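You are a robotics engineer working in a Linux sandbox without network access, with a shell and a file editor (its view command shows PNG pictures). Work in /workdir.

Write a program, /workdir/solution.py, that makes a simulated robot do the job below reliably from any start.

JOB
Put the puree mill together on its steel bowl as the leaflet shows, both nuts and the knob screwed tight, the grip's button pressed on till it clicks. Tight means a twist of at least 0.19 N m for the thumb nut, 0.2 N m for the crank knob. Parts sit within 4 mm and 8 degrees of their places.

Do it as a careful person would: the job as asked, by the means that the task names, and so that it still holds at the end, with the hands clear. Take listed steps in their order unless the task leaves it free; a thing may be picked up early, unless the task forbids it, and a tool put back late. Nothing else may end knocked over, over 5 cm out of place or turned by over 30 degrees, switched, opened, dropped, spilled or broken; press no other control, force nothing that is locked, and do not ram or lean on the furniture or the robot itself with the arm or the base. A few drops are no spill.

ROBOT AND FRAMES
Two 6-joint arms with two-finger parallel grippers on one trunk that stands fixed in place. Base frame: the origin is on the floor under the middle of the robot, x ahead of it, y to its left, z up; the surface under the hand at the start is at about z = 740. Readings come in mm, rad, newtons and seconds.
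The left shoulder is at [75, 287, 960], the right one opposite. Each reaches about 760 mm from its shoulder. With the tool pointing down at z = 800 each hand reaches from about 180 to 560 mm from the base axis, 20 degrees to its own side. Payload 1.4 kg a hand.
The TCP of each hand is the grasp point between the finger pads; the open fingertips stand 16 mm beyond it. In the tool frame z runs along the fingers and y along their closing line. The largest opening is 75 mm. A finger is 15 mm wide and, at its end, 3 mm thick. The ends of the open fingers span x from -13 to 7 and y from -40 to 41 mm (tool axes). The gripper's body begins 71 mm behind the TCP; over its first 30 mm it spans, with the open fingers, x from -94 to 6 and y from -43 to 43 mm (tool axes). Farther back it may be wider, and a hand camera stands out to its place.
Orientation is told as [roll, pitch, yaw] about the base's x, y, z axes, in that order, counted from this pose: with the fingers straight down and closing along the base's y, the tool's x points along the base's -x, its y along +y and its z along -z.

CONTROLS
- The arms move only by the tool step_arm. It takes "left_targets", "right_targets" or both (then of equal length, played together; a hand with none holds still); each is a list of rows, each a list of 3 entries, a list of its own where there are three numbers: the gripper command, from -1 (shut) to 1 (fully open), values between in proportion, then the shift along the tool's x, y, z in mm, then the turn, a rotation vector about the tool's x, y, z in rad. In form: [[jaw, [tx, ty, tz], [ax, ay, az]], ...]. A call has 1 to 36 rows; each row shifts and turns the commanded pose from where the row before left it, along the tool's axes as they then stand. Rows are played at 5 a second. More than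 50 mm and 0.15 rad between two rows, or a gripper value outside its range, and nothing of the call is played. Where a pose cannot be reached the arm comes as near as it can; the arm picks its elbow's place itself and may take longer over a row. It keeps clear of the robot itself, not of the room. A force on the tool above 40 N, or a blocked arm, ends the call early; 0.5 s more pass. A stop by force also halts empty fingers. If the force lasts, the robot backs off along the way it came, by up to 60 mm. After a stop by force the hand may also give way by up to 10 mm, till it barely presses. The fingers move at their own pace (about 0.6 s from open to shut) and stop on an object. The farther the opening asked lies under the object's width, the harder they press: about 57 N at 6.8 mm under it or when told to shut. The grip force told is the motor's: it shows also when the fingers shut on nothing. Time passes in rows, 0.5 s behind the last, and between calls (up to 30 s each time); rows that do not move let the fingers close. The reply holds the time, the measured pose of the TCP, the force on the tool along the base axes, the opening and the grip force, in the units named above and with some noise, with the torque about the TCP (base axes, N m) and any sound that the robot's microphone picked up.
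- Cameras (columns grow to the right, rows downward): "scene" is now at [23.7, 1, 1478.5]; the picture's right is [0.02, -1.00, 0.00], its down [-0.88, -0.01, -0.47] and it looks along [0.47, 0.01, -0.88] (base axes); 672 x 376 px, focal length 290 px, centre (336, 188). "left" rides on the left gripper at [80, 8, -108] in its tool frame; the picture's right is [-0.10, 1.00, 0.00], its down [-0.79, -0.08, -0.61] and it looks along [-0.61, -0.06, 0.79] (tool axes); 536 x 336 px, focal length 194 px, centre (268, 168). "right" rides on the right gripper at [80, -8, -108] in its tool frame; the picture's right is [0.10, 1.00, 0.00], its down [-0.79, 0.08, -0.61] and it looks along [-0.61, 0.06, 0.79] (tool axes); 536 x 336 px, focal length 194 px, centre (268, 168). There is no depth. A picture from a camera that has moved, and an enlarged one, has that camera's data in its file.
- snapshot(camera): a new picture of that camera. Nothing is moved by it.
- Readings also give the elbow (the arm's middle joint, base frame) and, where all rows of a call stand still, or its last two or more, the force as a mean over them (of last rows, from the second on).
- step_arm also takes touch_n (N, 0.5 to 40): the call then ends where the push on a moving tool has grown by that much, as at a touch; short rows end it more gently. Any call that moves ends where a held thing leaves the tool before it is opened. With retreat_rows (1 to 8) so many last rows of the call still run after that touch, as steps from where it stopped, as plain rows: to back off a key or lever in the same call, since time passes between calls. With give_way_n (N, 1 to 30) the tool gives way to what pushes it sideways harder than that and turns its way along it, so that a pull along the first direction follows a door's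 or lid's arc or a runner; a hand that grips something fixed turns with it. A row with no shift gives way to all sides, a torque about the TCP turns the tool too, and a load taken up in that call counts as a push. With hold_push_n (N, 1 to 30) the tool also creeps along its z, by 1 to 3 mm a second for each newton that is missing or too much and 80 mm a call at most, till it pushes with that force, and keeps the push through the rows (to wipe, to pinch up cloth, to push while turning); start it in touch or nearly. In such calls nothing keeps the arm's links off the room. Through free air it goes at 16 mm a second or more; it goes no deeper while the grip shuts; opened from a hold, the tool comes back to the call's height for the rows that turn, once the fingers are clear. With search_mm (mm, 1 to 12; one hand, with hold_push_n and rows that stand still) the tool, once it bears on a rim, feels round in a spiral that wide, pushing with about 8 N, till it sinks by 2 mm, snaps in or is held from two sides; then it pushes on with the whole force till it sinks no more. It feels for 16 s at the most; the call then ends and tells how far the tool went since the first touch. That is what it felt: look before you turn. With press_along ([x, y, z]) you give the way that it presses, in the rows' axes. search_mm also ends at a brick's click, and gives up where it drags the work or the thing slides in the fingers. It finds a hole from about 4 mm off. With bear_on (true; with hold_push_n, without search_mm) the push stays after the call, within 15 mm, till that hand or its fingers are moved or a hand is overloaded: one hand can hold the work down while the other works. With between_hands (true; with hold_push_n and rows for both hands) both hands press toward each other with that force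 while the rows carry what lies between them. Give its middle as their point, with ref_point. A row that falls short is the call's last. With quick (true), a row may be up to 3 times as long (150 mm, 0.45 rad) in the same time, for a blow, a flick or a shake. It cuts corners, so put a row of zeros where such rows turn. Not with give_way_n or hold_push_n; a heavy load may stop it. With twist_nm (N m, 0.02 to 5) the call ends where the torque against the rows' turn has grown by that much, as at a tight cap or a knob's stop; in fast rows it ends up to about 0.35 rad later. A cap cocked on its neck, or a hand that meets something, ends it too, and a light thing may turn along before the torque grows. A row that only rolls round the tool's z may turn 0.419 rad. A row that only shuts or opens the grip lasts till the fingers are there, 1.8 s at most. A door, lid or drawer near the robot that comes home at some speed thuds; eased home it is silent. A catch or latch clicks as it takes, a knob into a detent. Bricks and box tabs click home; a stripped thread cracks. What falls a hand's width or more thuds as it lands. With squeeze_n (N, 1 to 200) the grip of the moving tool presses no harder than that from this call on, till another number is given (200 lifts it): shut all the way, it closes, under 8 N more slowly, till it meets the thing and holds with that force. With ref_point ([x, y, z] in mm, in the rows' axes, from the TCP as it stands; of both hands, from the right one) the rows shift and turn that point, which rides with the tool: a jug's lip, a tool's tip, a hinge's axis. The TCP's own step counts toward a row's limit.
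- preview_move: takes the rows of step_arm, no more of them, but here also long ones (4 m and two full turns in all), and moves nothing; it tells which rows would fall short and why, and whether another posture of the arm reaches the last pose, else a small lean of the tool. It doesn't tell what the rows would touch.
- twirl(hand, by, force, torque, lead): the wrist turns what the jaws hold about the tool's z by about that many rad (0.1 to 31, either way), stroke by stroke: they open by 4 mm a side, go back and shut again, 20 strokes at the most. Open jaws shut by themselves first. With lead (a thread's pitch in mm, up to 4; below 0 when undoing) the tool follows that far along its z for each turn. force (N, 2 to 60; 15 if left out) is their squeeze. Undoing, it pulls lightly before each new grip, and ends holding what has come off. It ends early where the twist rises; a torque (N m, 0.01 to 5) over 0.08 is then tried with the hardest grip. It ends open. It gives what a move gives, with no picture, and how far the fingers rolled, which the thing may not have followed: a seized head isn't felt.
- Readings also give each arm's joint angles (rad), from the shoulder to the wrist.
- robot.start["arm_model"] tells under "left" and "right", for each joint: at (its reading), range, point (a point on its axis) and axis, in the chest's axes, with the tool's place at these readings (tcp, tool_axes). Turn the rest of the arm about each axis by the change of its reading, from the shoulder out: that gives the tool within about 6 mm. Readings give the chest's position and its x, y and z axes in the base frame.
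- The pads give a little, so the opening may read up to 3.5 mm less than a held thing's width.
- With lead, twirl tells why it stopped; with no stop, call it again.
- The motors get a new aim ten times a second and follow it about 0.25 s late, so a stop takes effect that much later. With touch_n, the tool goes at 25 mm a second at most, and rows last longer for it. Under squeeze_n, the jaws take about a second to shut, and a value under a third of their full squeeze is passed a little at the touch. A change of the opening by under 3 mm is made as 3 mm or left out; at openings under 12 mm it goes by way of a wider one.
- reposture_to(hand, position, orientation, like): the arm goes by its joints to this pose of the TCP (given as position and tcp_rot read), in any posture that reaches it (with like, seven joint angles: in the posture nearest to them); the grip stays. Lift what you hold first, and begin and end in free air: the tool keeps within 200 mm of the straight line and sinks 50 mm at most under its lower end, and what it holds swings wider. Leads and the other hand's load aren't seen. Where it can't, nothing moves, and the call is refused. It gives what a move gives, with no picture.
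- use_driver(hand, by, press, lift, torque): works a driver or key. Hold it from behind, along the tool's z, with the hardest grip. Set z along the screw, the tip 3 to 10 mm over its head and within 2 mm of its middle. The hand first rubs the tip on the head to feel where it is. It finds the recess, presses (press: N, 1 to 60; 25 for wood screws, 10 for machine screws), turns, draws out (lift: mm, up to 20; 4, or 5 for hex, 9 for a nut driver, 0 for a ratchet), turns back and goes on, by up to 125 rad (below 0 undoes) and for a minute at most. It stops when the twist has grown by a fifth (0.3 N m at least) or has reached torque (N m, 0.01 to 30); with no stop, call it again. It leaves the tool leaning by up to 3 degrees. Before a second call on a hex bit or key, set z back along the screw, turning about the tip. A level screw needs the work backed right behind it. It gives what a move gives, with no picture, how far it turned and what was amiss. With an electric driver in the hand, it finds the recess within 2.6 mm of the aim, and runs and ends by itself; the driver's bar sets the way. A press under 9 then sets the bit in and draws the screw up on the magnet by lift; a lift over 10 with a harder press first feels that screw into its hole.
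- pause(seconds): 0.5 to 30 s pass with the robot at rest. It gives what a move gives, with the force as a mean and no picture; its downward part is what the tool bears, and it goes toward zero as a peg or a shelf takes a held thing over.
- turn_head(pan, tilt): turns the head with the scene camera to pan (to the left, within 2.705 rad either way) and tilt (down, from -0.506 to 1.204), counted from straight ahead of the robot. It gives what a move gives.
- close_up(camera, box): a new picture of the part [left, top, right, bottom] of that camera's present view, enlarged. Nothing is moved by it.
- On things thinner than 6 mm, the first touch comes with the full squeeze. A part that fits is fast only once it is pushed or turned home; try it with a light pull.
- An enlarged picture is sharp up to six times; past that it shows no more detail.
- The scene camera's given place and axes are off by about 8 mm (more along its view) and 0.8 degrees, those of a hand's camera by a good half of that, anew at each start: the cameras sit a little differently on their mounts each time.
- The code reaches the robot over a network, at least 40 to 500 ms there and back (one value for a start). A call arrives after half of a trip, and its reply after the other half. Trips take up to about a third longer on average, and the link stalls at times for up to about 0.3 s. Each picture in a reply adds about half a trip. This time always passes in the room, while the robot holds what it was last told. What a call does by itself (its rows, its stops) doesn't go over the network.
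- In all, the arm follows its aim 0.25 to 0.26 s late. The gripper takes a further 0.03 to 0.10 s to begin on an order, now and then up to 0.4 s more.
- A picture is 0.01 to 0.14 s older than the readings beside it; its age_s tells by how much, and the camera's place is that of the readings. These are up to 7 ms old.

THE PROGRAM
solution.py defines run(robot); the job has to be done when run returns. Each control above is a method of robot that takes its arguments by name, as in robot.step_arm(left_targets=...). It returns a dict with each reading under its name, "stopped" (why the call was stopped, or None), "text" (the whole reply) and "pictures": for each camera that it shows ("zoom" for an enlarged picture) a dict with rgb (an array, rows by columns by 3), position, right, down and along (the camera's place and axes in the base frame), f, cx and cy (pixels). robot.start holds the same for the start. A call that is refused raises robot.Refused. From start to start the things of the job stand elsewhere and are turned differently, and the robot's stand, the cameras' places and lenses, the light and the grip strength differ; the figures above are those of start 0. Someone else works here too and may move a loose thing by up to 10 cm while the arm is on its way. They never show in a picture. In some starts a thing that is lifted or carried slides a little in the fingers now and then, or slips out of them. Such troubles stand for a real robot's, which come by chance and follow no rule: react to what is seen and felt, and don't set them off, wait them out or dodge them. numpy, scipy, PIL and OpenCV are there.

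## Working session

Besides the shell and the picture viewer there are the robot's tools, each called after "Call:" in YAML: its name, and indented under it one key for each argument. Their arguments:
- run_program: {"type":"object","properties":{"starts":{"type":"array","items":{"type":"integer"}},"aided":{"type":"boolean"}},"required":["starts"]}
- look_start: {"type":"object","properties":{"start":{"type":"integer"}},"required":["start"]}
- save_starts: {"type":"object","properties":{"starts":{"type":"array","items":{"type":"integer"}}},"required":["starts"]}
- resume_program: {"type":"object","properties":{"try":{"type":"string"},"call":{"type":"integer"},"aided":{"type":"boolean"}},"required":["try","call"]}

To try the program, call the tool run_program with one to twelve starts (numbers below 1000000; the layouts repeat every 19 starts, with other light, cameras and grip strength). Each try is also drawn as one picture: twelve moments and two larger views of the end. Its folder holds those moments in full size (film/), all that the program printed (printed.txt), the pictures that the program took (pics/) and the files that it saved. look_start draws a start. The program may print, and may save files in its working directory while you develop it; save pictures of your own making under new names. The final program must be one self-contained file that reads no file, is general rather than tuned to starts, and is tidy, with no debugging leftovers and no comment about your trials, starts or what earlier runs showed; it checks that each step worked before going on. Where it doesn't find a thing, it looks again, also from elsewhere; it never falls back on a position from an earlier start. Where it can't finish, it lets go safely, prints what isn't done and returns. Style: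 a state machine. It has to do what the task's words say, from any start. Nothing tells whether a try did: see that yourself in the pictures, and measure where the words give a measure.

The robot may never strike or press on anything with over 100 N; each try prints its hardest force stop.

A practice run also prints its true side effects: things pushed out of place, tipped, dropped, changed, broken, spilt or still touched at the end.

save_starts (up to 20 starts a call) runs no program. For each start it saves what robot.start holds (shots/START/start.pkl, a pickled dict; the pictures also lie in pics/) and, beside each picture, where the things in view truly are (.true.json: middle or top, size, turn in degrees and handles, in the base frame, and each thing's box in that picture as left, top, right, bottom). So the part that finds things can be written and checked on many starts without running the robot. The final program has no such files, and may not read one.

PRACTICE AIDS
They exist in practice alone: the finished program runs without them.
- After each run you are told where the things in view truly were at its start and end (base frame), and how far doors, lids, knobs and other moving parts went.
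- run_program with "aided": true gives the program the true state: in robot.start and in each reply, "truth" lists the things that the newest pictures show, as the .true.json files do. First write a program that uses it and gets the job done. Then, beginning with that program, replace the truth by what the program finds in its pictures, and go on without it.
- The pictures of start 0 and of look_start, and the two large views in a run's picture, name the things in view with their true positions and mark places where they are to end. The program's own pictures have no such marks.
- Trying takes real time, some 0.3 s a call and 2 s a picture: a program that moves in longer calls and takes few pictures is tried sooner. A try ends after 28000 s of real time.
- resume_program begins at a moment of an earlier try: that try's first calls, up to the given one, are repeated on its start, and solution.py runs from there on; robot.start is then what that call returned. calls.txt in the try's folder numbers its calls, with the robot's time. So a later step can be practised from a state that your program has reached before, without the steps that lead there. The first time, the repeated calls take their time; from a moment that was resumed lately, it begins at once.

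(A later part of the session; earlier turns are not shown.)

```bash
cd /workdir; cat src/50_arm.py src/60_bench.py
```

```text
# ---------------------------------------------------------------- the arms

class Kinematics:
    """Closed-form joint angles of an arm, from the model that the robot gives."""

    def __init__(self, model, chest):
        points, axes = np.array(model["point"]) + chest, np.array(model["axis"])
        tool = frame(np.array(model["tool_axes"]).T, np.array(model["tcp"]) + chest)
        self.limits = np.array(model["range"])[[0, 1, 3, 4, 5, 6]]
        self.base = points[0] * (1, 1, 0)
        wrist = points[6] + axes[6] * ((points[5] - points[6]) @ axes[6])
        self.wrist_in_tool = apply(inverse(tool), wrist)
        outward = np.cross(axes[1], UP)
        chain = [complex((p - self.base) @ outward, p[2]) for p in (points[1], points[3], points[4], wrist)]
        self.shoulder = chain[0]
        self.lengths = np.abs(np.diff(chain))
        self.signs = np.sign([axes[0, 2], -1, -1, -1, axes[5] @ outward, axes[6] @ tool[:3, 2]])
        self.zero = np.zeros(6)
        self.zero = np.array(model["at"])[[0, 1, 3, 4, 5, 6]] - self.solve(tool)[0]

    def solve(self, pose):
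        """Joint angles, points on the joints' axes and those axes; None where the arm is too short."""
        wrist = apply(pose, self.wrist_in_tool)
        azimuth = bearing(wrist - self.base)
        outward, across = heading(azimuth), heading(azimuth + np.pi / 2)
        along = pose[:3, 2]
        pitch = np.arctan2(along @ outward, -along[2]) - np.pi / 2
        upper, fore, neck = self.lengths
        knuckle = complex((wrist - self.base) @ outward, wrist[2]) - neck * np.exp(1j * pitch)
        line = knuckle - self.shoulder
        cosine = (abs(line) ** 2 + upper ** 2 - fore ** 2) / (2 * abs(line) * upper)
        if abs(cosine) >= 1:
            return None
        raised = np.angle(line) + np.arccos(cosine)
        elbow = self.shoulder + upper * np.exp(1j * raised)
        slope = np.angle(knuckle - elbow)
        swing_axis = unit(np.cross(along, across))
        roll = np.arctan2(-pose[:3, 1] @ swing_axis, pose[:3, 0] @ swing_axis)
        angles = [azimuth, raised, slope - raised, pitch - slope, np.arcsin(along @ across), wrapped(roll + np.pi)]
        points = [self.base + outward * p.real + UP * p.imag for p in (self.shoulder, elbow, knuckle)]
        return (self.zero + self.signs * angles, np.array([self.base, *points, wrist, wrist]),
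                np.array([UP, across, across, across, swing_axis, along]))

    def to_polar(self, pose):
        """The pose as numbers that can be blended without winding the wrist up."""
        offset, level = pose[:3, 3] - self.base, pose[:3, :3] @ TOOL_DOWN
        return np.r_[norm(offset[:2]), bearing(offset), offset[2], wrapped(yaw_of(level) - bearing(offset)),
                     rotvec_of(turn(-UP * yaw_of(level)) @ level)]

    def from_polar(self, polar):
        radius, azimuth, z, roll, *tilt = polar
        return frame(turn(UP * (azimuth + roll)) @ turn(tilt) @ TOOL_DOWN, self.base + radius * heading(azimuth) + z * UP)

    def sweep(self, start, end):
        """Poses about 20 mm apart on an arc round the shoulder."""
        first, last = self.to_polar(start), self.to_polar(end)
        count = int(norm((last - first) * (1, max(first[0], last[0]), 1, 120, 120, 120, 0)) / 20) + 1
        return [self.from_polar(polar) for polar in np.linspace(first, last, count + 1)[1:]]

    def balls(self, pose):
        """The wrist and the forearm as rows of x, y, z and radius."""
        solved = self.solve(pose)
        if solved is None:
            return np.array([[*apply(pose, self.wrist_in_tool), 90]])
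        (_, _, elbow, knuckle, wrist, _), axes = solved[1:]
        outward = axes[4] * np.sign(axes[4] @ (np.cross(axes[1], UP) + UP))
        centres = [*np.linspace(elbow, knuckle, 6), wrist, wrist + 55 * outward]
        return np.column_stack([centres, np.full(len(centres), 45)])

    def slack(self, pose):
        """How far the joints stay from their limits at this pose; below 0 it is out of reach."""
        solved = self.solve(pose)
        if solved is None:
            return -1.0
        stretch = self.lengths[:2].sum() - norm(solved[1][3] - solved[1][1])
        return min(np.min(solved[0] - self.limits[:, 0]), np.min(self.limits[:, 1] - solved[0]), (stretch - 6) / 60)


class PoseError:
    """Learns how the hand's true pose differs from the pose that its motors read."""

    NOISE = np.array([1.0, 1.0, 1.0, 0.004, 0.004, 0.004])

    def __init__(self, kinematics):
        self.kinematics = kinematics
        self.samples = []
        self.weights = None

    def basis(self, read):
        """Columns: the change of pose that each likely cause would bring, at its likely size."""
        solved = self.kinematics.solve(read)
        while solved is None:
            read = shifted(read, 10 * unit(self.kinematics.base + UP * read[2, 3] - read[:3, 3]) - 3 * UP)
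            solved = self.kinematics.solve(read)
        _, points, axes = solved
        none, columns = np.zeros(3), []
        for sweep, axis in zip(np.cross(axes, read[:3, 3] - points), axes):
            columns += [0.015 * np.r_[sweep, axis], 0.04 * np.r_[none, axis], 3e-5 * sweep[2] * np.r_[sweep, axis]]
        for axis in (*np.eye(3), *read[:3, :3].T, axes[1], np.cross(axes[1], UP), axes[4]):
            columns += [np.r_[4 * axis, none], np.r_[none, 0.004 * axis]]
        for axis in axes[3:5]:
            columns.append(np.r_[2 * np.cross(axis, read[:3, 0]), none])
        return np.array(columns).T

    def learn(self, read, true):
        self.samples = [s for s in self.samples if self.nearness(s[0], read) < 0.95]
        self.samples.append((read, self.basis(read), change_between(read, true)))
        rows = np.vstack([basis / self.NOISE[:, None] for _, basis, _ in self.samples])
        values = np.concatenate([error / self.NOISE for _, _, error in self.samples])
        self.weights = np.linalg.solve(rows.T @ rows + np.eye(rows.shape[1]), rows.T @ values)

    @staticmethod
    def nearness(one, other):
        change = change_between(one, other)
        return np.exp(-(norm(change[:3]) / 200) ** 2 - (norm(change[3:]) / 1.0) ** 2)

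    def at(self, read):
        if not self.samples:
            return np.zeros(6)
        last, basis, error = self.samples[-1]
        return self.basis(read) @ self.weights + self.nearness(last, read) * (error - basis @ self.weights)

    def true_pose(self, read):
        return nudged(read, self.at(read))

    def read_pose(self, true):
        read = true
        for _ in range(3):
            read = nudged(true, -self.at(read))
        return read


def tremble(row):
    return heading(1.5 * row) + 1.3 * np.sin(1.5 * row + 1) * UP


class Arm:
    """One arm with its gripper and camera, moved by true poses."""

    def __init__(self, robot, side):
        self.robot, self.side = robot, side
        self.reply = robot.start
        self.kinematics = Kinematics(robot.start["arm_model"][side], robot.start["chest position"])
        self.error = PoseError(self.kinematics)
        self.command = self.read
        self.opening = FULL_OPENING
        self.sag = np.zeros(6)
        self.held = self.hold = None
        self.mount = inverse(self.read) @ View(robot.start["pictures"][side]).told_pose

    def reading(self, name):
        return np.array(self.reply[f"{self.side}_{name}"])

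    @property
    def read(self):
        rotation = Rotation.from_euler("xyz", self.reading("tcp_rot")).as_matrix()
        return frame(rotation @ TOOL_DOWN, self.reading("position"))

    @property
    def pose(self):
        return self.error.true_pose(self.read)

    @property
    def bodies(self):
        pose = self.pose
        return [(PALM, pose)] + [(shape, pose @ place) for shape, place in fingers_at(self.reading("gripper_width"))]

    def balls(self, pose, opening):
        hand = hand_balls(int(np.ceil(opening)))
        return np.vstack([np.column_stack([apply(pose, hand[:, :3]), hand[:, 3]]), self.kinematics.balls(pose)])

    def slack(self, pose):
        return self.kinematics.slack(nudged(pose, -self.error.at(pose)))

    def within_reach(self, pose):
        """The pose, drawn in toward the shoulder as far as it has to be."""
        inward = unit((self.kinematics.base - pose[:3, 3]) * (1, 1, 0))
        poses = (shifted(pose, back * inward) for back in range(0, 300, 15))
        return next((nearer for nearer in poses if self.slack(nearer) > 0.02), pose)

    def command_for(self, pose):
        return nudged(self.error.read_pose(pose), -self.sag)

    def rows_through(self, commands, pace, spin=0.13):
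        """Rows that lead the commanded pose through the given ones, and the pose after each row."""
        rows, poses, last = [], [], self.command
        jaw = float(np.clip(2 * self.opening / FULL_OPENING - 1, -1, 1))
        for command in commands:
            change = change_between(last, command)
            count = int(max(1, np.ceil(norm(change[:3]) / pace), np.ceil(norm(change[3:]) / spin)))
            for _ in range(count):
                back = last[:3, :3].T
                rows.append([jaw, (back @ change[:3] / count).tolist(), (back @ change[3:] / count).tolist()])
                last = nudged(last, change / count)
                poses.append(last)
        return rows, poses

    def play(self, commands, pace=40.0, spin=0.13, **options):
        """Leads the commanded pose through the given ones; returns why it stopped early, or None."""
        rows, poses = self.rows_through(commands, pace, spin)
        for first in range(0, len(rows), 36):
            self.reply = self.robot.step_arm(**{f"{self.side}_targets": rows[first:first + 36]}, **options)
            if self.reply["stopped"] or "out of reach" in self.reply["text"]:
                self.command = self.read
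                return self.reply["stopped"] or "out of reach"
            self.command = poses[first:first + 36][-1]
        return None

    def move(self, *poses, **options):
        return self.play([self.command_for(pose) for pose in poses], **options)

    def shake_to(self, *poses, **options):
        """Ends a move with a fading tremble, which frees the joints from their friction."""
        commands = [self.command_for(pose) for pose in poses]
        return self.play(commands + [shifted(commands[-1], (4 - row / 4) * tremble(row)) for row in range(17)], **options)

    def note_sag(self):
        self.sag = change_between(self.command, self.read)

    def look(self, table):
        """A picture from the hand; where it shows enough table, the hand's true pose is learnt."""
        view = View(self.robot.snapshot(camera=self.side)["pictures"][self.side], self.pose @ self.mount)
        view.matched = (self.error.samples and table.locate(view, 14)) or table.locate(view, 60)
        if view.matched:
            self.error.learn(self.read, view.pose @ inverse(self.mount))
        return view

    def find_fingers(self, wide):
        """Corrects the camera's place on the hand by where it sees the fingers."""
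        fingers = fingers_at(self.reading("gripper_width"))
        rough = Fit(fingers, wide.pose @ inverse(self.mount), [wide], (7, 5, 8, 0, 0, 0))
        tips = np.vstack([apply(rough.pose @ place, shape.points[shape.points[:, 2] > -15]) for shape, place in fingers])
        fine = Fit(fingers, rough.pose, [close_up(self.robot, self.side, wide, tips), wide], (2, 2, 2, 0.003, 0.003, 0.003))
        trace("fingers", self.side, change_between(self.mount, inverse(fine.pose) @ wide.pose), fine.score)
        if fine.score > 0.6:
            self.mount = inverse(fine.pose) @ wide.pose


def close_up(robot, camera, wide, points, border=6.0):
    """An enlarged picture of the part of a wide view that holds the points."""
    pixels = wide.project(points)
    low, high = pixels.min(axis=0) - border, pixels.max(axis=0) + border
    size = np.ceil(wide.size * np.clip(np.max((high - low) / wide.size), 1 / 6, 0.9))
    corner = np.clip(np.round((low + high - size) / 2), 0, wide.size - size)
    box = [int(v) for v in (*corner, *(corner + size))]
    return View(robot.close_up(camera=camera, box=box)["pictures"]["zoom"], wide.pose)



# ---------------------------------------------------------------- the bench: what is where, and how to get there

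class Bench:
    """The robot's picture of the table and the things on it."""

    def __init__(self, robot):
        self.robot = robot
        self.arms = [Arm(robot, side) for side in SIDES]
        self.parts = make_parts()
        self.fixtures = [(trunk_shape(), np.eye(4))]
        self.scene = self.tiles = self.table = None

    def other(self, arm):
        return self.arms[arm is self.arms[0]]

    def standing(self, *left_out):
        carried = [arm.held for arm in self.arms]
        return [part for part in self.parts.values() if part.pose is not None and part not in (*left_out, *carried)]

    # ------------------------------------------------------------ calibration

    def take_tiles(self):
        self.tiles = [close_up(self.robot, "scene", self.scene,
                               [(x + dx, y + dy, TABLE_Z) for dx in (0, 300) for dy in (0, 460)], border=2)
                      for x in (150, 450) for y in (-690, -230, 230)]

    def map_table(self):
        """Maps the table from the scene camera and levels that map by pictures from the hands."""
        for arm in self.arms:
            arm.move(tool_pose((260, 400 * SIDES[arm.side], 1000)), park_pose(arm))
        self.robot.turn_head(pan=0.0, tilt=1.05)
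        self.scene = View(self.robot.snapshot(camera="scene")["pictures"]["scene"])
        self.take_tiles()
        self.table = TableMap(self.tiles)
        sights = []
        for arm in self.arms:
            for y, yaw in ((420, 10 * DEG), (200, -20 * DEG)):
                arm.move(tool_pose((380, y * SIDES[arm.side], 930), yaw * SIDES[arm.side]))
                view = arm.look(self.table)
                arm.find_fingers(view)
                if view.matched:
                    sights.append((arm, arm.read, view, self.scene.project(view.matched[1])))
            arm.move(tool_pose((260, 400 * SIDES[arm.side], 1000)))

        def misses(x):
            scene_pose = nudged(self.scene.pose, np.r_[0, 0, 0, x[:2], 0])
            return np.concatenate([(view.project(self.scene.on_level(pixels, pose=scene_pose), nudged(view.pose, change))
                                    - view.matched[0]).ravel()
                                   for (_, _, view, pixels), change in zip(sights, x[2:].reshape(-1, 6))])

        x = least_squares(misses, np.zeros(2 + 6 * len(sights)), x_scale="jac").x
        for (_, _, view, _), change in zip(sights, x[2:].reshape(-1, 6)):
            view.pose = nudged(view.pose, change)
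        self.set_cameras(nudged(self.scene.pose, np.r_[0, 0, 0, x[:2], 0]), sights)
        return sights

    def set_cameras(self, scene_pose, sights):
        for view in (self.scene, *self.tiles):
            view.pose = scene_pose
        self.table = TableMap(self.tiles)
        for arm in self.arms:
            arm.error = PoseError(arm.kinematics)
        for arm, read, view, _ in sights:
            arm.error.learn(read, view.pose @ inverse(arm.mount))

    def scale_map(self, sights):
        """Sets the map's scale by the sizes of the large parts."""
        heights, weights = [], []
        for name in ("hopper", "bar", "disc", "bowl"):
            part = self.parts[name]
            view = close_up(self.robot, "scene", self.scene, apply(part.pose, part.shape.points))
            fit = self.fit(part, [view], (8, 8, 12, 0, 0, 0.01))
            heights.append(fit.change[2])
            weights.append(1 / (fit.covariance[2, 2] + 0.2))
        weights = np.array(weights) * (np.abs(heights - np.median(heights)) < 2.5) + 1e-6
        foot = np.r_[self.scene.pose[:2, 3], TABLE_Z]
        shrink = np.average(heights, weights=weights) / (self.scene.pose[2, 3] - TABLE_Z)
        trace("scale", np.array(heights), weights)
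        for thing in (self.scene, *(view for _, _, view, _ in sights), *self.standing()):
            thing.pose = shifted(thing.pose, shrink * (foot - thing.pose[:3, 3]))
        self.set_cameras(self.scene.pose, sights)

    # ------------------------------------------------------------ measuring

    def in_the_way(self, *left_out):
        bodies = [part.body for part in self.standing(*left_out)]
        for arm in self.arms:
            bodies += arm.bodies
            if arm.held and arm.held not in left_out:
                bodies.append((arm.held.shape, arm.pose @ arm.hold))
        return bodies

    def fit(self, part, views, spread):
        spread = np.multiply(spread, (1, 1, 1, 1, 1, part.period > 0))
        return Fit([(part.shape, np.eye(4))], part.pose, views, spread, self.in_the_way(part))

    def fit_held(self, arm, views, slide=2.5):
        """Measures how the held part lies between the fingers."""
        pads = frame(position=(0, 0, 10))
        fit = Fit([(arm.held.shape, inverse(pads) @ arm.hold)], arm.pose @ pads, views,
                  (slide, 0.7, slide, 0.012, 0.03 * slide, 0.05 if arm.held.width < 6 else 0.012), self.in_the_way(arm.held))
        fit.hold = inverse(arm.pose) @ fit.pose @ inverse(pads) @ arm.hold
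        return fit

    # ------------------------------------------------------------ room and routes

    def room(self, balls, parts):
        """The least gap between the balls and the parts or the fixtures."""
        centres, radii = balls[:, :3], balls[:, 3]
        gap = min(40.0, np.min(clearance(centres, self.fixtures) - radii))
        for part in parts:
            near = norm(centres - part.pose[:3, 3]) - radii < np.hypot(part.radius, part.height) + gap
            if near.any():
                gap = min(gap, np.min(clearance(centres[near], [part.body]) - radii[near]))
        return gap

    def room_on_the_way(self, arm, pose):
        balls = arm.balls(pose, max(arm.opening, arm.reading("gripper_width")))
        if arm.held:
            points = apply(pose @ arm.hold, arm.held.shape.points[::4])
            balls = np.vstack([balls, np.column_stack([points, np.full(len(points), arm.held.radius / 8)])])
        other = self.other(arm)
        others = other.balls(other.read, other.opening)
        apart = np.min(cdist(balls[:, :3], others[:, :3]) - balls[:, 3:] - others[:, 3])
        return min(self.room(balls, self.standing()), apart - 15, np.min(balls[:, 2] - balls[:, 3]) - TABLE_Z)

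    def route(self, arm, goal):
        """Poses that lead up, over and down to the goal with room to spare, or None."""
        start, kinematics = arm.pose, arm.kinematics
        ends = [(pose[:3, 3], min(self.room_on_the_way(arm, pose) - 2, 3)) for pose in (start, goal)]
        for rise, draw_in in itertools.product(range(0, 300, 35), (0, 90, 180)):
            level = max(start[2, 3], goal[2, 3]) + rise
            corners = [start]
            for pose, back in ((start, 0), (start, draw_in), (goal, draw_in), (goal, 0)):
                polar = kinematics.to_polar(pose)
                polar[0], polar[2] = max(polar[0] - back, min(polar[0], 240)), level
                corners.append(arm.within_reach(kinematics.from_polar(polar)))
            poses = [pose for a, b in zip(corners, [*corners[1:], goal]) if not np.allclose(a, b)
                     for pose in kinematics.sweep(a, b)]
            needs = [min(16, *(room + 0.3 * max(norm(pose[:2, 3] - end[:2]) - 5, 0) for end, room in ends))
                     for pose in poses]
            if all(self.room_on_the_way(arm, pose) > need for pose, need in zip(poses, needs)) \
                    and all(arm.slack(pose) > -0.02 for pose in poses):
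                return poses or [goal]
        return None

    def travel(self, arm, goal, shake=False):
        poses = self.route(arm, goal)
        if poses is None and norm(self.other(arm).pose[:3, 3] - park_pose(self.other(arm))[:3, 3]) > 50:
            self.park(self.other(arm))
            poses = self.route(arm, goal)
        if poses is None:
            raise Setback(f"the {arm.side} arm finds no free way")
        stopped = (arm.shake_to if shake else arm.move)(*poses[::-2][::-1], pace=45)
        if stopped:
            raise Setback(f"the {arm.side} arm was stopped on its way: {stopped}")

    def park(self, arm):
        poses = self.route(arm, park_pose(arm))
        if poses is None or arm.move(*poses[::-2][::-1], pace=45):
            raise Setback(f"the {arm.side} arm cannot get out of the way")


def park_pose(arm):
    return tool_pose((120, 530 * SIDES[arm.side], 1000), 70 * DEG * SIDES[arm.side])


def trace(*words):
    print(*words)
```

```bash
cd /workdir; cat dev/lib.py dev/base.py dev/exp.py dev/exp2.py dev/hist.py dev/mock.py
```

```text
import glob,sys,types,pickle,time,os,json
_src=''.join(open(f).read() for f in sorted(glob.glob('/workdir/src/*.py')))
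open('/workdir/dev/_mill_%d.py'%os.getpid(),'w').write(_src); os.replace('/workdir/dev/_mill_%d.py'%os.getpid(),'/workdir/dev/mill.py')
sys.dont_write_bytecode=True
import mill
from mill import *
from base import Log
np.set_printoptions(precision=2,suppress=True,linewidth=200)
def show(c): return np.r_[c[:3],c[3:]/DEG]
def load(run):
    d=glob.glob('/workdir/runs/%03d_*'%int(run))[0]
    return pickle.load(open(d+'/log.pkl','rb'))
def save_img(ims,cols=2,name='/workdir/m.png'):
    h=max(i.shape[0] for i in ims);w=max(i.shape[1] for i in ims)
    W=np.zeros((h*((len(ims)+cols-1)//cols),w*cols,3),np.uint8)
    for j,i in enumerate(ims): W[h*(j//cols):h*(j//cols)+i.shape[0],w*(j%cols):w*(j%cols)+i.shape[1]]=i if i.ndim==3 else i[...,None]
    cv2.imwrite(name,W[...,::-1])
I4=np.eye(4)
def bright(rgb,gain=1.25,gamma=.75): return np.clip(255*(rgb/255.*gain)**gamma,0,255).astype(np.uint8)
def overlay(view,bodies,others=(),size=(536,400),crop=True,label='',margin=12):
    t=EdgeTrack(view,bodies,others)
    px=view.project(t.points)
    lo,hi=(px.min(0)-margin,px.max(0)+margin) if crop and len(px) else (np.zeros(2),view.size-1.)
    s=np.min(np.array(size)/(hi-lo)); o=(lo+hi)/2-np.array(size)/2/s
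    im=cv2.warpAffine(bright(view.rgb),np.array([[s,0,-o[0]*s],[0,s,-o[1]*s]]),size,flags=cv2.INTER_CUBIC)
    for p in np.round((px-o)*s).astype(int):
        if 0<=p[0]<size[0] and 0<=p[1]<size[1]: im[p[1],p[0]:p[0]+2]=(255,0,255) if im[p[1],p[0],0]<im[p[1],p[0],1]+30. else (0,255,255)
    cv2.putText(im,str(label),(3,12),0,.45,(255,255,0))
    return im
def plane(v,o,ex,ey,xr,yr,s,step=10,gain=1.25,gamma=.75):
    X,Y=np.meshgrid(np.arange(xr[0],xr[1],1/s),np.arange(yr[1],yr[0],-1/s))
    uv=v.project(np.array(o)+X[...,None]*ex+Y[...,None]*ey).astype(np.float32)
    im=bright(cv2.remap(v.rgb,uv[...,0],uv[...,1],cv2.INTER_CUBIC),gain,gamma)
    ov=im.copy()
    for x in range(int(np.ceil(xr[0]/step))*step,int(xr[1]),step):
        u=int(round((x-xr[0])*s)); cv2.line(ov,(u,0),(u,im.shape[0]),(0,0,255),1); cv2.putText(im,str(x),(u+1,10),0,.35,(255,255,0))
    for y in range(int(np.ceil(yr[0]/step))*step,int(yr[1]),step):
        u=int(round((yr[1]-y)*s)); cv2.line(ov,(0,u),(im.shape[1],u),(0,0,255),1); cv2.putText(im,str(y),(0,u-1),0,.35,(255,255,0))
    return cv2.addWeighted(im,.8,ov,.2,0)
def side(v,o,xr,yr,s,step=5,**k):
    o=np.array(o,float);return plane(v,o,unit(np.cross(o-v.pose[:3,3],UP)),UP,xr,yr,s,step,**k)
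import numpy as np, pickle, time
from scipy.spatial.transform import Rotation as Rot
R0=np.diag([-1.,1,-1])
np.set_printoptions(precision=2,suppress=True,linewidth=200)
def rot_of(rpy): return Rot.from_euler('xyz',rpy).as_matrix()@R0
def T_(R,p):
    T=np.eye(4);T[:3,:3]=R;T[:3,3]=p;return T
def pose(x,y,z,yaw=0,tilt=0):
    return T_(Rot.from_euler('yz',[-tilt,yaw],degrees=True).as_matrix()@R0,[x,y,z])
def read(r,h): return T_(rot_of(r[h+'_tcp_rot']),r[h+'_position'])
def diff(A,B):
    return np.r_[A[:3,3]-B[:3,3],np.degrees(Rot.from_matrix(A[:3,:3]@B[:3,:3].T).as_rotvec())]
def rows_to(A,B,jaw=1,step=40,ang=0.13):
    p0,Ra,p1,Rb=A[:3,3],A[:3,:3],B[:3,3],B[:3,:3]
    rv=Rot.from_matrix(Ra.T@Rb).as_rotvec()
    n=int(max(1,np.ceil(np.linalg.norm(p1-p0)/step),np.ceil(np.linalg.norm(rv)/ang)))
    rows=[];R=Ra
    for i in range(n):
        rows.append([jaw,(R.T@(p1-p0)/n).tolist(),(rv/n).tolist()])
        R=R@Rot.from_rotvec(rv/n).as_matrix()
    return rows
def fk(m,q,chest=(0,0,960)):
    T=np.eye(4)
    for p,a,q0,qq in zip(m['point'],m['axis'],m['at'],q):
        a=np.array(a,float);p=np.array(p,float)
        if not a.any(): continue
        R=Rot.from_rotvec(a/np.linalg.norm(a)*(qq-q0)).as_matrix()
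        T=T@T_(R,p-R@p)
    Rt=Rot.from_matrix(np.array(m['tool_axes']).T).as_matrix()
    return T_(np.eye(3),chest)@T@T_(Rt,m['tcp'])
class Log:
    def __init__(s,robot): s.r=robot;s.log=[('start',{},robot.start)];s.start=robot.start;s.Refused=robot.Refused
    def __getattr__(s,n):
        def f(**k):
            t=time.time();r=getattr(s.r,n)(**k);r['wall']=time.time()-t;s.log.append((n,k,r));return r
        return f
    def note(s,*a): s.log.append(('note',a,None))
    def save(s): pickle.dump(s.log,open('log.pkl','wb'))
from lib import *
def park_pose(h): sg=SIDES[h]; return tool_pose([120,sg*530,1000],sg*70*DEG)
def setup(robot):
    arms={h:Arm(robot,h) for h in SIDES}
    for h,a in arms.items(): a.move(tool_pose([260,SIDES[h]*400,1000]),park_pose(h))
    robot.turn_head(pan=0,tilt=1.05)
    wide=View(robot.snapshot(camera='scene')['pictures']['scene'])
    tiles=[close_up(robot,'scene',wide,[[x+a,y+b,740] for a in(0,300) for b in (0,460)],2) for x in (150,450) for y in(-690,-230,230)]
    table=TableMap(tiles)
    seen=[]
    for h,a in arms.items():
        for y,yaw in((420,10),(200,-20)):
            a.move(tool_pose([380,SIDES[h]*y,930],SIDES[h]*yaw*DEG))
            v=a.look(table); seen.append((a,a.read,v,v.matched[0],wide.project(v.matched[1])))
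        a.move(tool_pose([260,SIDES[h]*400,1000]))
    def res(x):
        T=nudged(wide.pose,np.r_[0,0,0,x[:2],0])
        return np.concatenate([(v.project(wide.on_level(us,pose=T),nudged(v.pose,x[2+6*i:8+6*i]))-uv).ravel() for i,(a,rd,v,uv,us) in enumerate(seen)])
    x=least_squares(res,np.zeros(2+6*len(seen)),x_scale='jac').x
    print('scene tilt',x[:2]/DEG)
    T=nudged(wide.pose,np.r_[0,0,0,x[:2],0])
    for v in tiles+[wide]: v.pose=T
    for a in arms.values(): a.error.samples=[]
    for i,(a,rd,v,uv,us) in enumerate(seen): a.error.learn(rd,nudged(v.pose,x[2+6*i:8+6*i])@inverse(a.mount))
    return arms,wide,tiles,TableMap(tiles)
def box_pts(c,s): return np.array(c)+np.array(list(itertools.product((-.5,.5),repeat=3)))*s
def P(x,y,z,yaw=0,lean=0): return tool_pose([x,y,z],yaw*DEG,lean*DEG)
import re
def extra(r): return [l for l in r['text'].split('\n') if not re.match(r'(left_|right_|chest|head|time|taken|left joints|right joints|[\d.]+ times)',l)]
def st(a,tag=''):
    print(tag,a.side[0],a.reply['time'],'true',a.pose[:3,3],'read-cmd',show(change_between(a.command,a.read)),'F',a.reading('ft_force'),'T',a.reading('wrist_torque'),'g',a.reading('gripper_width'),a.reading('gripper_force'),*extra(a.reply))
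from lib import *
from exp import P,box_pts,extra,st
import io
NAMES={'mill bowl':'bowl','mill hopper':'hopper','sieve disc':'disc','mill paddle':'paddle','mill spring':'spring','thrust collar':'collar','cross bar':'bar','mill crank':'crank','wooden grip':'grip','thumb nut':'first nut','crank knob':'knob','grip button':'button','bar rest':'rest'}
FITS=[]
_init=Fit.__init__
def _logged(self,*a,**k):
    t=time.process_time();_init(self,*a,**k); FITS.append((self,time.process_time()-t))
    for f,_ in FITS[-6:-5]:
        for v in f.views: v.edge_cache={};v.__dict__.pop('smooth',None)
View.__getstate__=lambda v:{k:x for k,x in v.__dict__.items() if k not in('smooth','edge_cache')}
View.__setstate__=lambda v,d:v.__dict__.update(d,edge_cache={})
Fit.__init__=_logged
def shape_ids(bench):
    d={p.name:p.shape for p in bench.parts.values()};d.update(finger=mill.FINGER,palm=mill.PALM)
    return d
def dump(obj,bench,name):
    ids={id(v):k for k,v in shape_ids(bench).items()};ids[id(bench.robot)]='robot';ids[id(bench.fixtures)]='fixtures'
    class Pk(pickle.Pickler):
        def persistent_id(s,o): return ids.get(id(o))
    with open(name,'wb') as f: Pk(f).dump(obj)
def undump(name,robot=None):
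    start=pickle.load(open('/workdir/shots/0/start.pkl','rb'))
    b=Bench(types.SimpleNamespace(start=start));d=shape_ids(b);d.update(robot=robot,fixtures=b.fixtures)
    class Up(pickle.Unpickler):
        def persistent_load(s,i): return d[i]
    for k,v in d.items():
        if isinstance(v,Shape): v.name=k
    return Up(open(name,'rb')).load()
def ncalls(robot): return robot.base+sum(e[0] not in('note','start') for e in robot.log)
def checkpoint(bench,tag):
    n=ncalls(bench.robot);dump((n,bench),bench,f'ck_{tag}.pkl');print('== checkpoint',tag,'call',n)
def restore(robot,run,tag):
    robot.base,bench=undump(glob.glob('/workdir/runs/%03d_*'%run)[0]+f'/ck_{tag}.pkl',robot);return bench
def from_truth(bench,i):
    sys.path.insert(0,'/workdir');from lay import things
    for t in things(i):
        if t['name'] not in NAMES: continue
        p=bench.parts[NAMES[t['name']]]
        if p.pose is not None: p=bench.parts['second nut']
        p.pose=upright(*t['centre'][:2],t['foot_top_z'][0],t['yaw']*DEG)@frame(position=(-25*(p.name=='crank'),0,0))
    for p in bench.parts.values():
        vs=sorted(bench.tiles,key=lambda v:np.abs(v.project(p.pose[:3,3])/v.size-.5).max())[:1]
        p.pose=bench.fit(p,vs,(8,8,0,0,0,.05)).pose
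def truth(r,*names):
    return [(t['name'],t['centre'],t['yaw'],t['tilt'],t['foot_top_z']) for t in r.get('truth',[]) if NAMES.get(t['name']) in names]
def last_truth(robot,*names):
    for e in robot.log[::-1]:
        if e[2] and truth(e[2],*names): return truth(e[2],*names)
def runner(go):
    def run(robot):
        robot=Log(robot);robot.base=0;box=[]
        try: go(robot,box)
        finally:
            if box: dump((robot.log,FITS),box[0],'log2.pkl')
    return run
def fit_sheet(run,sel,size=(400,300),cols=4):
    log,F=undump(glob.glob('/workdir/runs/%03d_*'%run)[0]+'/log2.pkl')
    ims=[]
    for i in sel:
        if i>=len(F): break
        f=F[i][0]
        for v in f.views: ims.append(overlay(v,[(s,f.pose@p) for s,p in f.shapes],f.others,size=size,label=f'{i} {f.shapes[0][0].name} {f.score:.2f}',margin=25))
    save_img(ims,cols)
def zoom(bench,arm,wide,pts): return close_up(bench.robot,arm.side,wide,pts)
def pts(part,pose=None): return apply(part.pose if pose is None else pose,part.shape.points)
def err(arm,goal): return show(change_between(goal,arm.pose))
def settle(bench,arm,goal,tol=.6,n=3,tag=''):
    for i in range(n):
        arm.shake_to(goal);arm.note_sag();v=arm.look(bench.table);e=err(arm,goal)
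        print('  settle',tag,e,'sag',show(arm.sag),bool(v.matched) and len(v.matched[0]))
        if norm(e[:2])<tol and abs(e[2])<1.5*tol and norm(e[3:])<tol: break
    return v
def watch_pose(arm,point,dist=320,elev=25*DEG,lean=42*DEG):
    yaw=bearing(point-arm.kinematics.base);T=tool_pose((0,0,0),yaw,lean)
    eye=point+dist*(UP*np.sin(elev)-heading(yaw)*np.cos(elev))
    return shifted(T,eye-apply(T,arm.mount[:3,3]))
def choose(bench,arm,part,seats,leans=(0,),rollmax=9):
    best=None;others=bench.standing(part)
    for lean in leans:
        for g in part.grasps(lean*DEG):
            T=part.pose@g
            if min(arm.slack(T),arm.slack(shifted(T,40*UP)))<.05: continue
            r=min(bench.room(arm.balls(shifted(T,z*UP),part.width+14),others) for z in range(0,160,20))
            if r<2: continue
            sc=min(r,12)-2*abs(arm.kinematics.to_polar(T)[3])-abs(lean)/5
            if seats is None: cand=[(sc,g,None)]
            else: cand=[(sc+min(8,bench.room(arm.balls(s@g,part.width+8),others))-4*abs(arm.kinematics.to_polar(s@g)[3]),g,s) for s in seats if arm.slack(shifted(s@g,50*UP))>.05]
            for c in cand:
                if best is None or c[0]>best[0]: best=c
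    print('choose',part.name,round(best[0],1),arm.kinematics.to_polar(part.pose@best[1]))
    return best[1:]
def pick(bench,arm,part,g,lift=30):
    arm.opening=part.width+(22 if part.width<10 else 14)
    up=part.height-part.tip_z+15
    bench.travel(arm,arm.within_reach(shifted(part.pose@g,up*UP)))
    v=arm.look(bench.table);z=zoom(bench,arm,v,pts(part))
    f=bench.fit(part,[z],(4,4,0,0,0,.05));print('pick',part.name,'fit',len(FITS)-1,show(f.change),round(f.score,2));part.pose=f.pose
    settle(bench,arm,part.pose@g,1.,2,'grasp')
    arm.opening=0;arm.play([arm.command]*3);st(arm,'  closed')
    arm.held,arm.hold=part,inverse(g)
    arm.shake_to(shifted(part.pose@g,lift*UP),pace=10);arm.note_sag();st(arm,'  lifted')
def face(arm,seat,roll=0):
    T=seat@inverse(arm.hold);best=None
    return min((seat@upright(0,0,0,a) for a in np.arange(72)*5*DEG),key=lambda s:abs(arm.kinematics.to_polar(s@inverse(arm.hold))[3]-roll))
def release(bench,arm,seat,up,by=18):
    part=arm.held;arm.opening=part.width+by;arm.play([arm.command]*2);st(arm,'  opened')
    arm.held=None;part.pose=seat;arm.note_sag()
    arm.move(shifted(arm.pose,up*UP),pace=15)
def hover(bench,arm,seat,height,host,spot,half=22):
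    part=arm.held;o=bench.other(arm)
    bench.travel(arm,shifted(seat@inverse(arm.hold),height*UP),shake=True);arm.note_sag()
    o.opening=75;bench.travel(o,watch_pose(o,np.r_[bench.parts['bowl'].pose[:2,3],890]))
    box=np.vstack([pts(part,arm.pose@arm.hold),box_pts(spot,half)])
    vs=[zoom(bench,a,a.look(bench.table),box) for a in(arm,o)]
    for sub in([0],[1],[0,1]):
        f=bench.fit_held(arm,[vs[i] for i in sub]);print('  held',sub,len(FITS)-1,show(f.change),round(f.score,2),f.seen)
        if len(sub)<2: FITS.pop()
    arm.hold=f.hold
    for sub in([0],[1],[0,1]):
        f=bench.fit(host,[vs[i] for i in sub],(2,2,1 if len(sub)>1 else 0,.002,.002,.01));print('  host',sub,len(FITS)-1,f.pose[:3,3]-host.pose[:3,3],f.change[3:]/DEG,round(f.score,2),f.seen)
        if len(sub)<2: FITS.pop()
    seat=f.pose@inverse(host.pose)@seat;host.pose=f.pose
    return seat
def verify(bench,arm,part,ref):
    vs=[zoom(bench,a,a.look(bench.table),pts(part)) for a in(arm,bench.other(arm))]
    f=bench.fit(part,vs,(3,3,3,.03,.03,.05));part.pose=f.pose
    print('verify',part.name,len(FITS)-1,show(f.change),round(f.score,2),'at',f.pose[:3,3],'rel',show(change_between(ref,f.pose)),last_truth(bench.robot,part.name.replace('second','first')))
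def sink(arm,goal,amp=2.5,step=1.,**k):
    a=arm.command;b=arm.command_for(goal);c=change_between(a,b);n=int(norm(c[:3])/step)+1
    return arm.play([shifted(nudged(a,c*(i+1)/n),amp*heading(1.5*i)) for i in range(n)]+[b],**k)
def peek(b,arm,part,seat,tag='',z=7,host='hopper'):
    o=b.other(arm);box=box_pts(seat[:3,3]+14*UP,44);pred=arm.pose
    ws=[a.look(b.table) for a in(arm,o)];vs=[zoom(b,a,w,box) for a,w in zip((arm,o),ws)]
    held=arm.held;arm.held=None;part.pose=shifted(seat,z*UP)
    f=b.fit(part,vs,(2.5,2.5,5,.04,.04,0));arm.held=held;part.pose=f.pose
    print('peek',tag,len(FITS)-1,show(change_between(seat,f.pose)),round(f.score,2),'hand',arm.pose[:3,3]-seat[:3,3],'prederr',show(change_between(pred,arm.pose)),bool(ws[0].matched),'roll',round(arm.kinematics.to_polar(arm.pose)[3],2),[t[1:4] for t in last_truth(b.robot,part.name.replace('second','first'),host) or[] if t[1][2]>800])
    return f
def at_roll(arm,seat,roll,z):
    """tool pose with the held part on the seat's axis"""
    T=shifted(seat,z*UP)@inverse(arm.hold)
    for _ in range(3):
        T=shifted(seat,z*UP)@upright(0,0,0,roll-arm.kinematics.to_polar(T)[3])@inverse(shifted(seat,z*UP))@T
    return T
def arc(arm,seat,r0,r1,z0,z1,step=.14):
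    n=int(abs(r1-r0)/step)+1
    return [at_roll(arm,seat,r,z) for r,z in zip(np.linspace(r0,r1,n+1)[1:],np.linspace(z0,z1,n+1)[1:])]
def state(robot,*names):
    for e in robot.log[::-1]:
        if e[0]=='snapshot':
            return [(NAMES[x['name']][-4:],*map(int,x['centre']),int(x['yaw']),x['tilt']) for x in e[2].get('truth',[]) if NAMES.get(x['name']) in names and x['centre'][2]>758]
def tau6(a):
    T=a.read;ax=T[:3,2];return round(float((a.reading('wrist_torque')+np.cross(.044*T[:3,0],a.reading('ft_force')))@ax),3)
def brief(a,tag):
    print(f'{tag:8s}',a.reply['time'],'r-c',show(change_between(a.command,a.read)),'F',a.reading('ft_force'),'T',a.reading('wrist_torque'),'t6',tau6(a),'g',a.reading('gripper_width'),a.reading('gripper_force'),*extra(a.reply))
def spy(b,arm,tag):
    o=b.other(arm);w=b.robot.log[-1][2].get('wall',0);r=b.robot.snapshot(camera=o.side)
    d={NAMES.get(x['name']):x for x in r.get('truth',[]) if x['centre'][2]>758}
    print(f'{tag:7s}',arm.reply['time'],f'w{w:.1f}',np.round(show(change_between(arm.command,arm.read)),1),arm.reading('gripper_width'),arm.reading('gripper_force'),'|'.join(k[:3]+' '+' '.join(str(int(q)) for q in(*d[k]['centre'],d[k]['yaw'],d[k]['tilt'])) for k in('bowl','hopper','disc','paddle','bar','first nut','crank','knob') if k in d and (k!='crank' or d[k]['centre'][2]>800)),*extra(arm.reply))
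    return d
from exp2 import *
def hist(run,n0,t0,t1,names=('bowl','hopper','disc','paddle','spring','collar','bar'),cam=None):
    log,F=undump(glob.glob('/workdir/runs/%03d_*'%run)[0]+'/log2.pkl')
    n=n0;ims=[];t=0;last=None
    for e in log[1:]:
        n+=1
        r=e[2];t=r.get('time') or t
        if not t0<t<t1: continue
        if e[0]=='step_arm': print(n,t,'wall',round(r['wall'],1),{k[0]:len(v) for k,v in e[1].items() if 'targets' in k},*extra(r))
        if e[0]=='snapshot':
            d={NAMES.get(x['name']):x for x in r.get('truth',[]) if x['centre'][2]>758}
            s='|'.join(k[:3]+' '+' '.join(str(int(q)) for q in(*d[k]['centre'],d[k]['yaw'],d[k]['tilt'])) for k in names if k in d)
            if s!=last: print('   ',s);last=s
            if cam in r['pictures']: ims.append(bright(r['pictures'][cam]['rgb'])[::-1,::-1])
    return ims
from exp2 import *
import exp2
class MockRobot:
    Refused=RuntimeError
    def __init__(s,start):
        s.start=start;s.r={k:v for k,v in start.items() if k not in('pictures','truth')};s.r['text']='';s.r['stopped']=None
        s.T={h:frame(Rotation.from_euler('xyz',start[h+'_tcp_rot']).as_matrix()@TOOL_DOWN,start[h+'_position']) for h in SIDES}
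    def out(s):
        for h,T in s.T.items(): s.r[h+'_position']=T[:3,3].copy();s.r[h+'_tcp_rot']=Rotation.from_matrix(T[:3,:3]@TOOL_DOWN).as_euler('xyz')
        return dict(s.r)
    def step_arm(s,**k):
        for h in SIDES:
            rows=k.get(h+'_targets',[])
            assert len(rows)<=36
            for j,t,a in rows:
                assert norm(np.array(t))<=50*(3 if k.get('quick') else 1) and norm(np.array(a))<=.15*(3 if k.get('quick') else 1)
                s.T[h]=s.T[h]@frame(turn(a),t);s.r[h+'_gripper_width']=(j+1)*37.5;s.r['time']+=.2
        s.r['time']=round(s.r['time']+.7,1)
        return s.out()
    def __getattr__(s,n): return lambda **k:s.out()
class FakeFit:
    def __init__(s,shapes,guess,views,spread,others=()): s.pose=guess;s.change=np.zeros(6);s.score=.7;s.seen=300;s.covariance=np.eye(6)*1e-4;FITS.append(0)
def patch():
    fake=types.SimpleNamespace(matched=([1],[1]),pose=I4)
    mill.Fit=FakeFit;Arm.look=lambda *a:fake;mill.close_up=exp2.close_up=lambda *a,**k:fake;exp2.dump=lambda *a:None
if __name__=='__main__':
    patch();import runpy
    start=pickle.load(open('/workdir/shots/0/start.pkl','rb'));m=MockRobot(start)
    _r=exp2.restore
    def restore(robot,*a):
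        b=_r(robot,*a)
        for arm in b.arms: m.T[arm.side]=arm.command;m.r[arm.side+'_gripper_width']=arm.opening
        return b
    exp2.restore=restore
    runpy.run_path('/workdir/solution.py')['run'](m)
```

```bash
cd /workdir; for r in 008 012 020; do echo "=== $r"; cat runs/${r}_start0/solution.py; done; ls runs/020_start0
```

```text
=== 008
import sys; sys.path.insert(0,'/workdir/dev')
from exp2 import *
def go(robot,box):
    b=restore(robot,7,'disc');box.append(b);L,R=b.arms;p=b.parts
    p['bowl'].pose=upright(356.3,8.3);p['hopper'].pose=upright(356.3,8.3,800,84*DEG)
    verify(b,R,p['hopper'],p['hopper'].pose)
    part=p['paddle'];S=upright(*p['disc'].pose[:2,3],740,yaw_of(p['hopper'].pose))
    g,seat=choose(b,R,part,[S@upright(0,0,66.5,a) for a in(0,np.pi)],(0,12));pick(b,R,part,g)
    seat=hover(b,R,seat,85,p['disc'],S[:3,3]+90*UP,40);T=seat@inverse(R.hold)
    settle(b,R,shifted(T,38*UP),.7,3);sink(R,shifted(T,-8*UP),step=2);st(R,'down');print(err(R,T));R.look(b.table);print(err(R,T))
    release(b,R,seat,75);verify(b,R,part,seat)
    checkpoint(b,'paddle')
    for name,z in(('spring',37.8),('collar',52.3)):
        part=p[name];g,_=choose(b,R,part,None);pick(b,R,part,g)
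        seat=face(R,p['paddle'].pose@upright(0,0,z))
        seat=hover(b,R,seat,96-z+18,p['paddle'],apply(p['paddle'].pose,[0,0,84]));T=seat@inverse(R.hold)
        settle(b,R,shifted(T,(90-z)*UP),.7,2);sink(R,shifted(T,-5*UP),step=2);st(R,'down');print(err(R,T));R.look(b.table);print(err(R,T))
        release(b,R,seat,75);verify(b,R,part,seat)
        checkpoint(b,name)
run=runner(go)
=== 012
import sys; sys.path.insert(0,'/workdir/dev')
from exp2 import *
def go(robot,box):
    b=restore(robot,8,'paddle');box.append(b);L,R=b.arms;p=b.parts
    part=p['spring'];g,_=choose(b,R,part,None,(0,-12));pick(b,R,part,g);seat=face(R,upright(350,-300));T=seat@g
    b.travel(R,shifted(T,15*UP));R.look(b.table);R.move(shifted(T,-4*UP),pace=4);st(R,'put');print(err(R,T));release(b,R,seat,30,14)
    for name,z in(('spring',37.8),('collar',52.3)):
        part=p[name];g,_=choose(b,R,part,None,(12,));pick(b,R,part,g)
        seat=face(R,p['paddle'].pose@upright(0,0,z),0)
        seat=hover(b,R,seat,96-z+18,p['paddle'],apply(p['paddle'].pose,[0,0,84]));T=seat@inverse(R.hold)
        settle(b,R,shifted(T,(90-z)*UP),.7,2);sink(R,shifted(T,-5*UP),step=2);st(R,'down');print(err(R,T));R.look(b.table);print(err(R,T))
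        release(b,R,seat,75);verify(b,R,part,seat)
        checkpoint(b,name)
    R.opening=75;b.travel(R,watch_pose(R,np.r_[355,10,890.]))
    part=p['bar'];H=p['hopper'].pose
    g,seat=choose(b,L,part,[H@upright(0,0,66,a) for a in(0,np.pi)],(0,12));pick(b,L,part,g)
    seat=hover(b,L,seat,50,p['hopper'],H[:3,3]+70*UP,100);T=seat@inverse(L.hold)
    settle(b,L,shifted(T,24*UP),.5,3);sink(L,shifted(T,-8*UP),step=1.5);st(L,'down');print(err(L,T));L.look(b.table);print(err(L,T))
    checkpoint(b,'bardown')
    release(b,L,seat,60);verify(b,L,part,seat)
    checkpoint(b,'bar')
run=runner(go)
=== 020
import sys; sys.path.insert(0,'/workdir/dev')
from exp2 import *
def go(robot,box):
    b=restore(robot,14,'pulled');box.append(b);L,R=b.arms;p=b.parts
    A=L;O=R;part=p['first nut'];W=1.8;z=5.5
    seat=p['hopper'].pose@upright(86,0,72)
    A.move(at_roll(A,seat,-W,6),pace=4);d=spy(b,A,'down')
    A.opening=42;A.play([A.command]);A.hold[0,3]=0;A.held=None
    A.move(*arc(A,seat,-W,W,z,z,.4),spin=.44,quick=True)
    f=peek(b,A,part,seat,0,z);seat=shifted(seat,(f.pose[:3,3]-seat[:3,3])*(1,1,0))
    H=shifted(p['hopper'].pose,(-.7,0,0));G=H@tool_pose((-88,0,59),0,42*DEG)@frame(position=(0,0,-14))
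    print('slack',O.slack(G));O.opening=50;O.move(shifted(G,30*UP));O.look(b.table);settle(b,O,G,1,2);O.opening=0;O.play([O.command]*2);brief(O,'holder')
    A.opening=23.5;A.play([A.command]);d=spy(b,A,'shut')
    S=dict(seat=seat,n=np.array(d['first nut']['centre']) if d else 0,roll=W)
    def after(tag):
        d=spy(b,A,tag)
        if d:
            if d['hopper']['tilt']>5: raise SystemError
            dn=(np.array(d['first nut']['centre'])-S['n'])*(1,1,0)
            if norm(dn)>3.5: S['seat']=shifted(S['seat'],dn);S['n']=S['n']+dn
    def goto(r):
        A.move(*arc(A,S['seat'],S['roll'],r,4.5,4.5,.3),spin=.44,quick=True);S['roll']=r;after('goto')
    def rock(r1,n,tag):
        for i in range(n):
            A.move(*arc(A,S['seat'],S['roll'],r1,4.5,4.5,.2),*arc(A,S['seat'],r1,S['roll'],4.5,4.5,.2),spin=.44,quick=True);after(tag)
    def wig(n,tag,amp=4):
        for i in range(n):
            T=at_roll(A,S['seat'],S['roll'],4.5)
            A.move(*[shifted(T,amp*heading(.8*k)) for k in range(16)],T);after(tag)
    try:
        rock(.36,6,'rockA');goto(-.36);rock(-1.8,9,'rockB')
    except SystemError: pass
run=runner(go)
calls.txt
film
film.png
log2.pkl
pics
printed.txt
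solution.py
```

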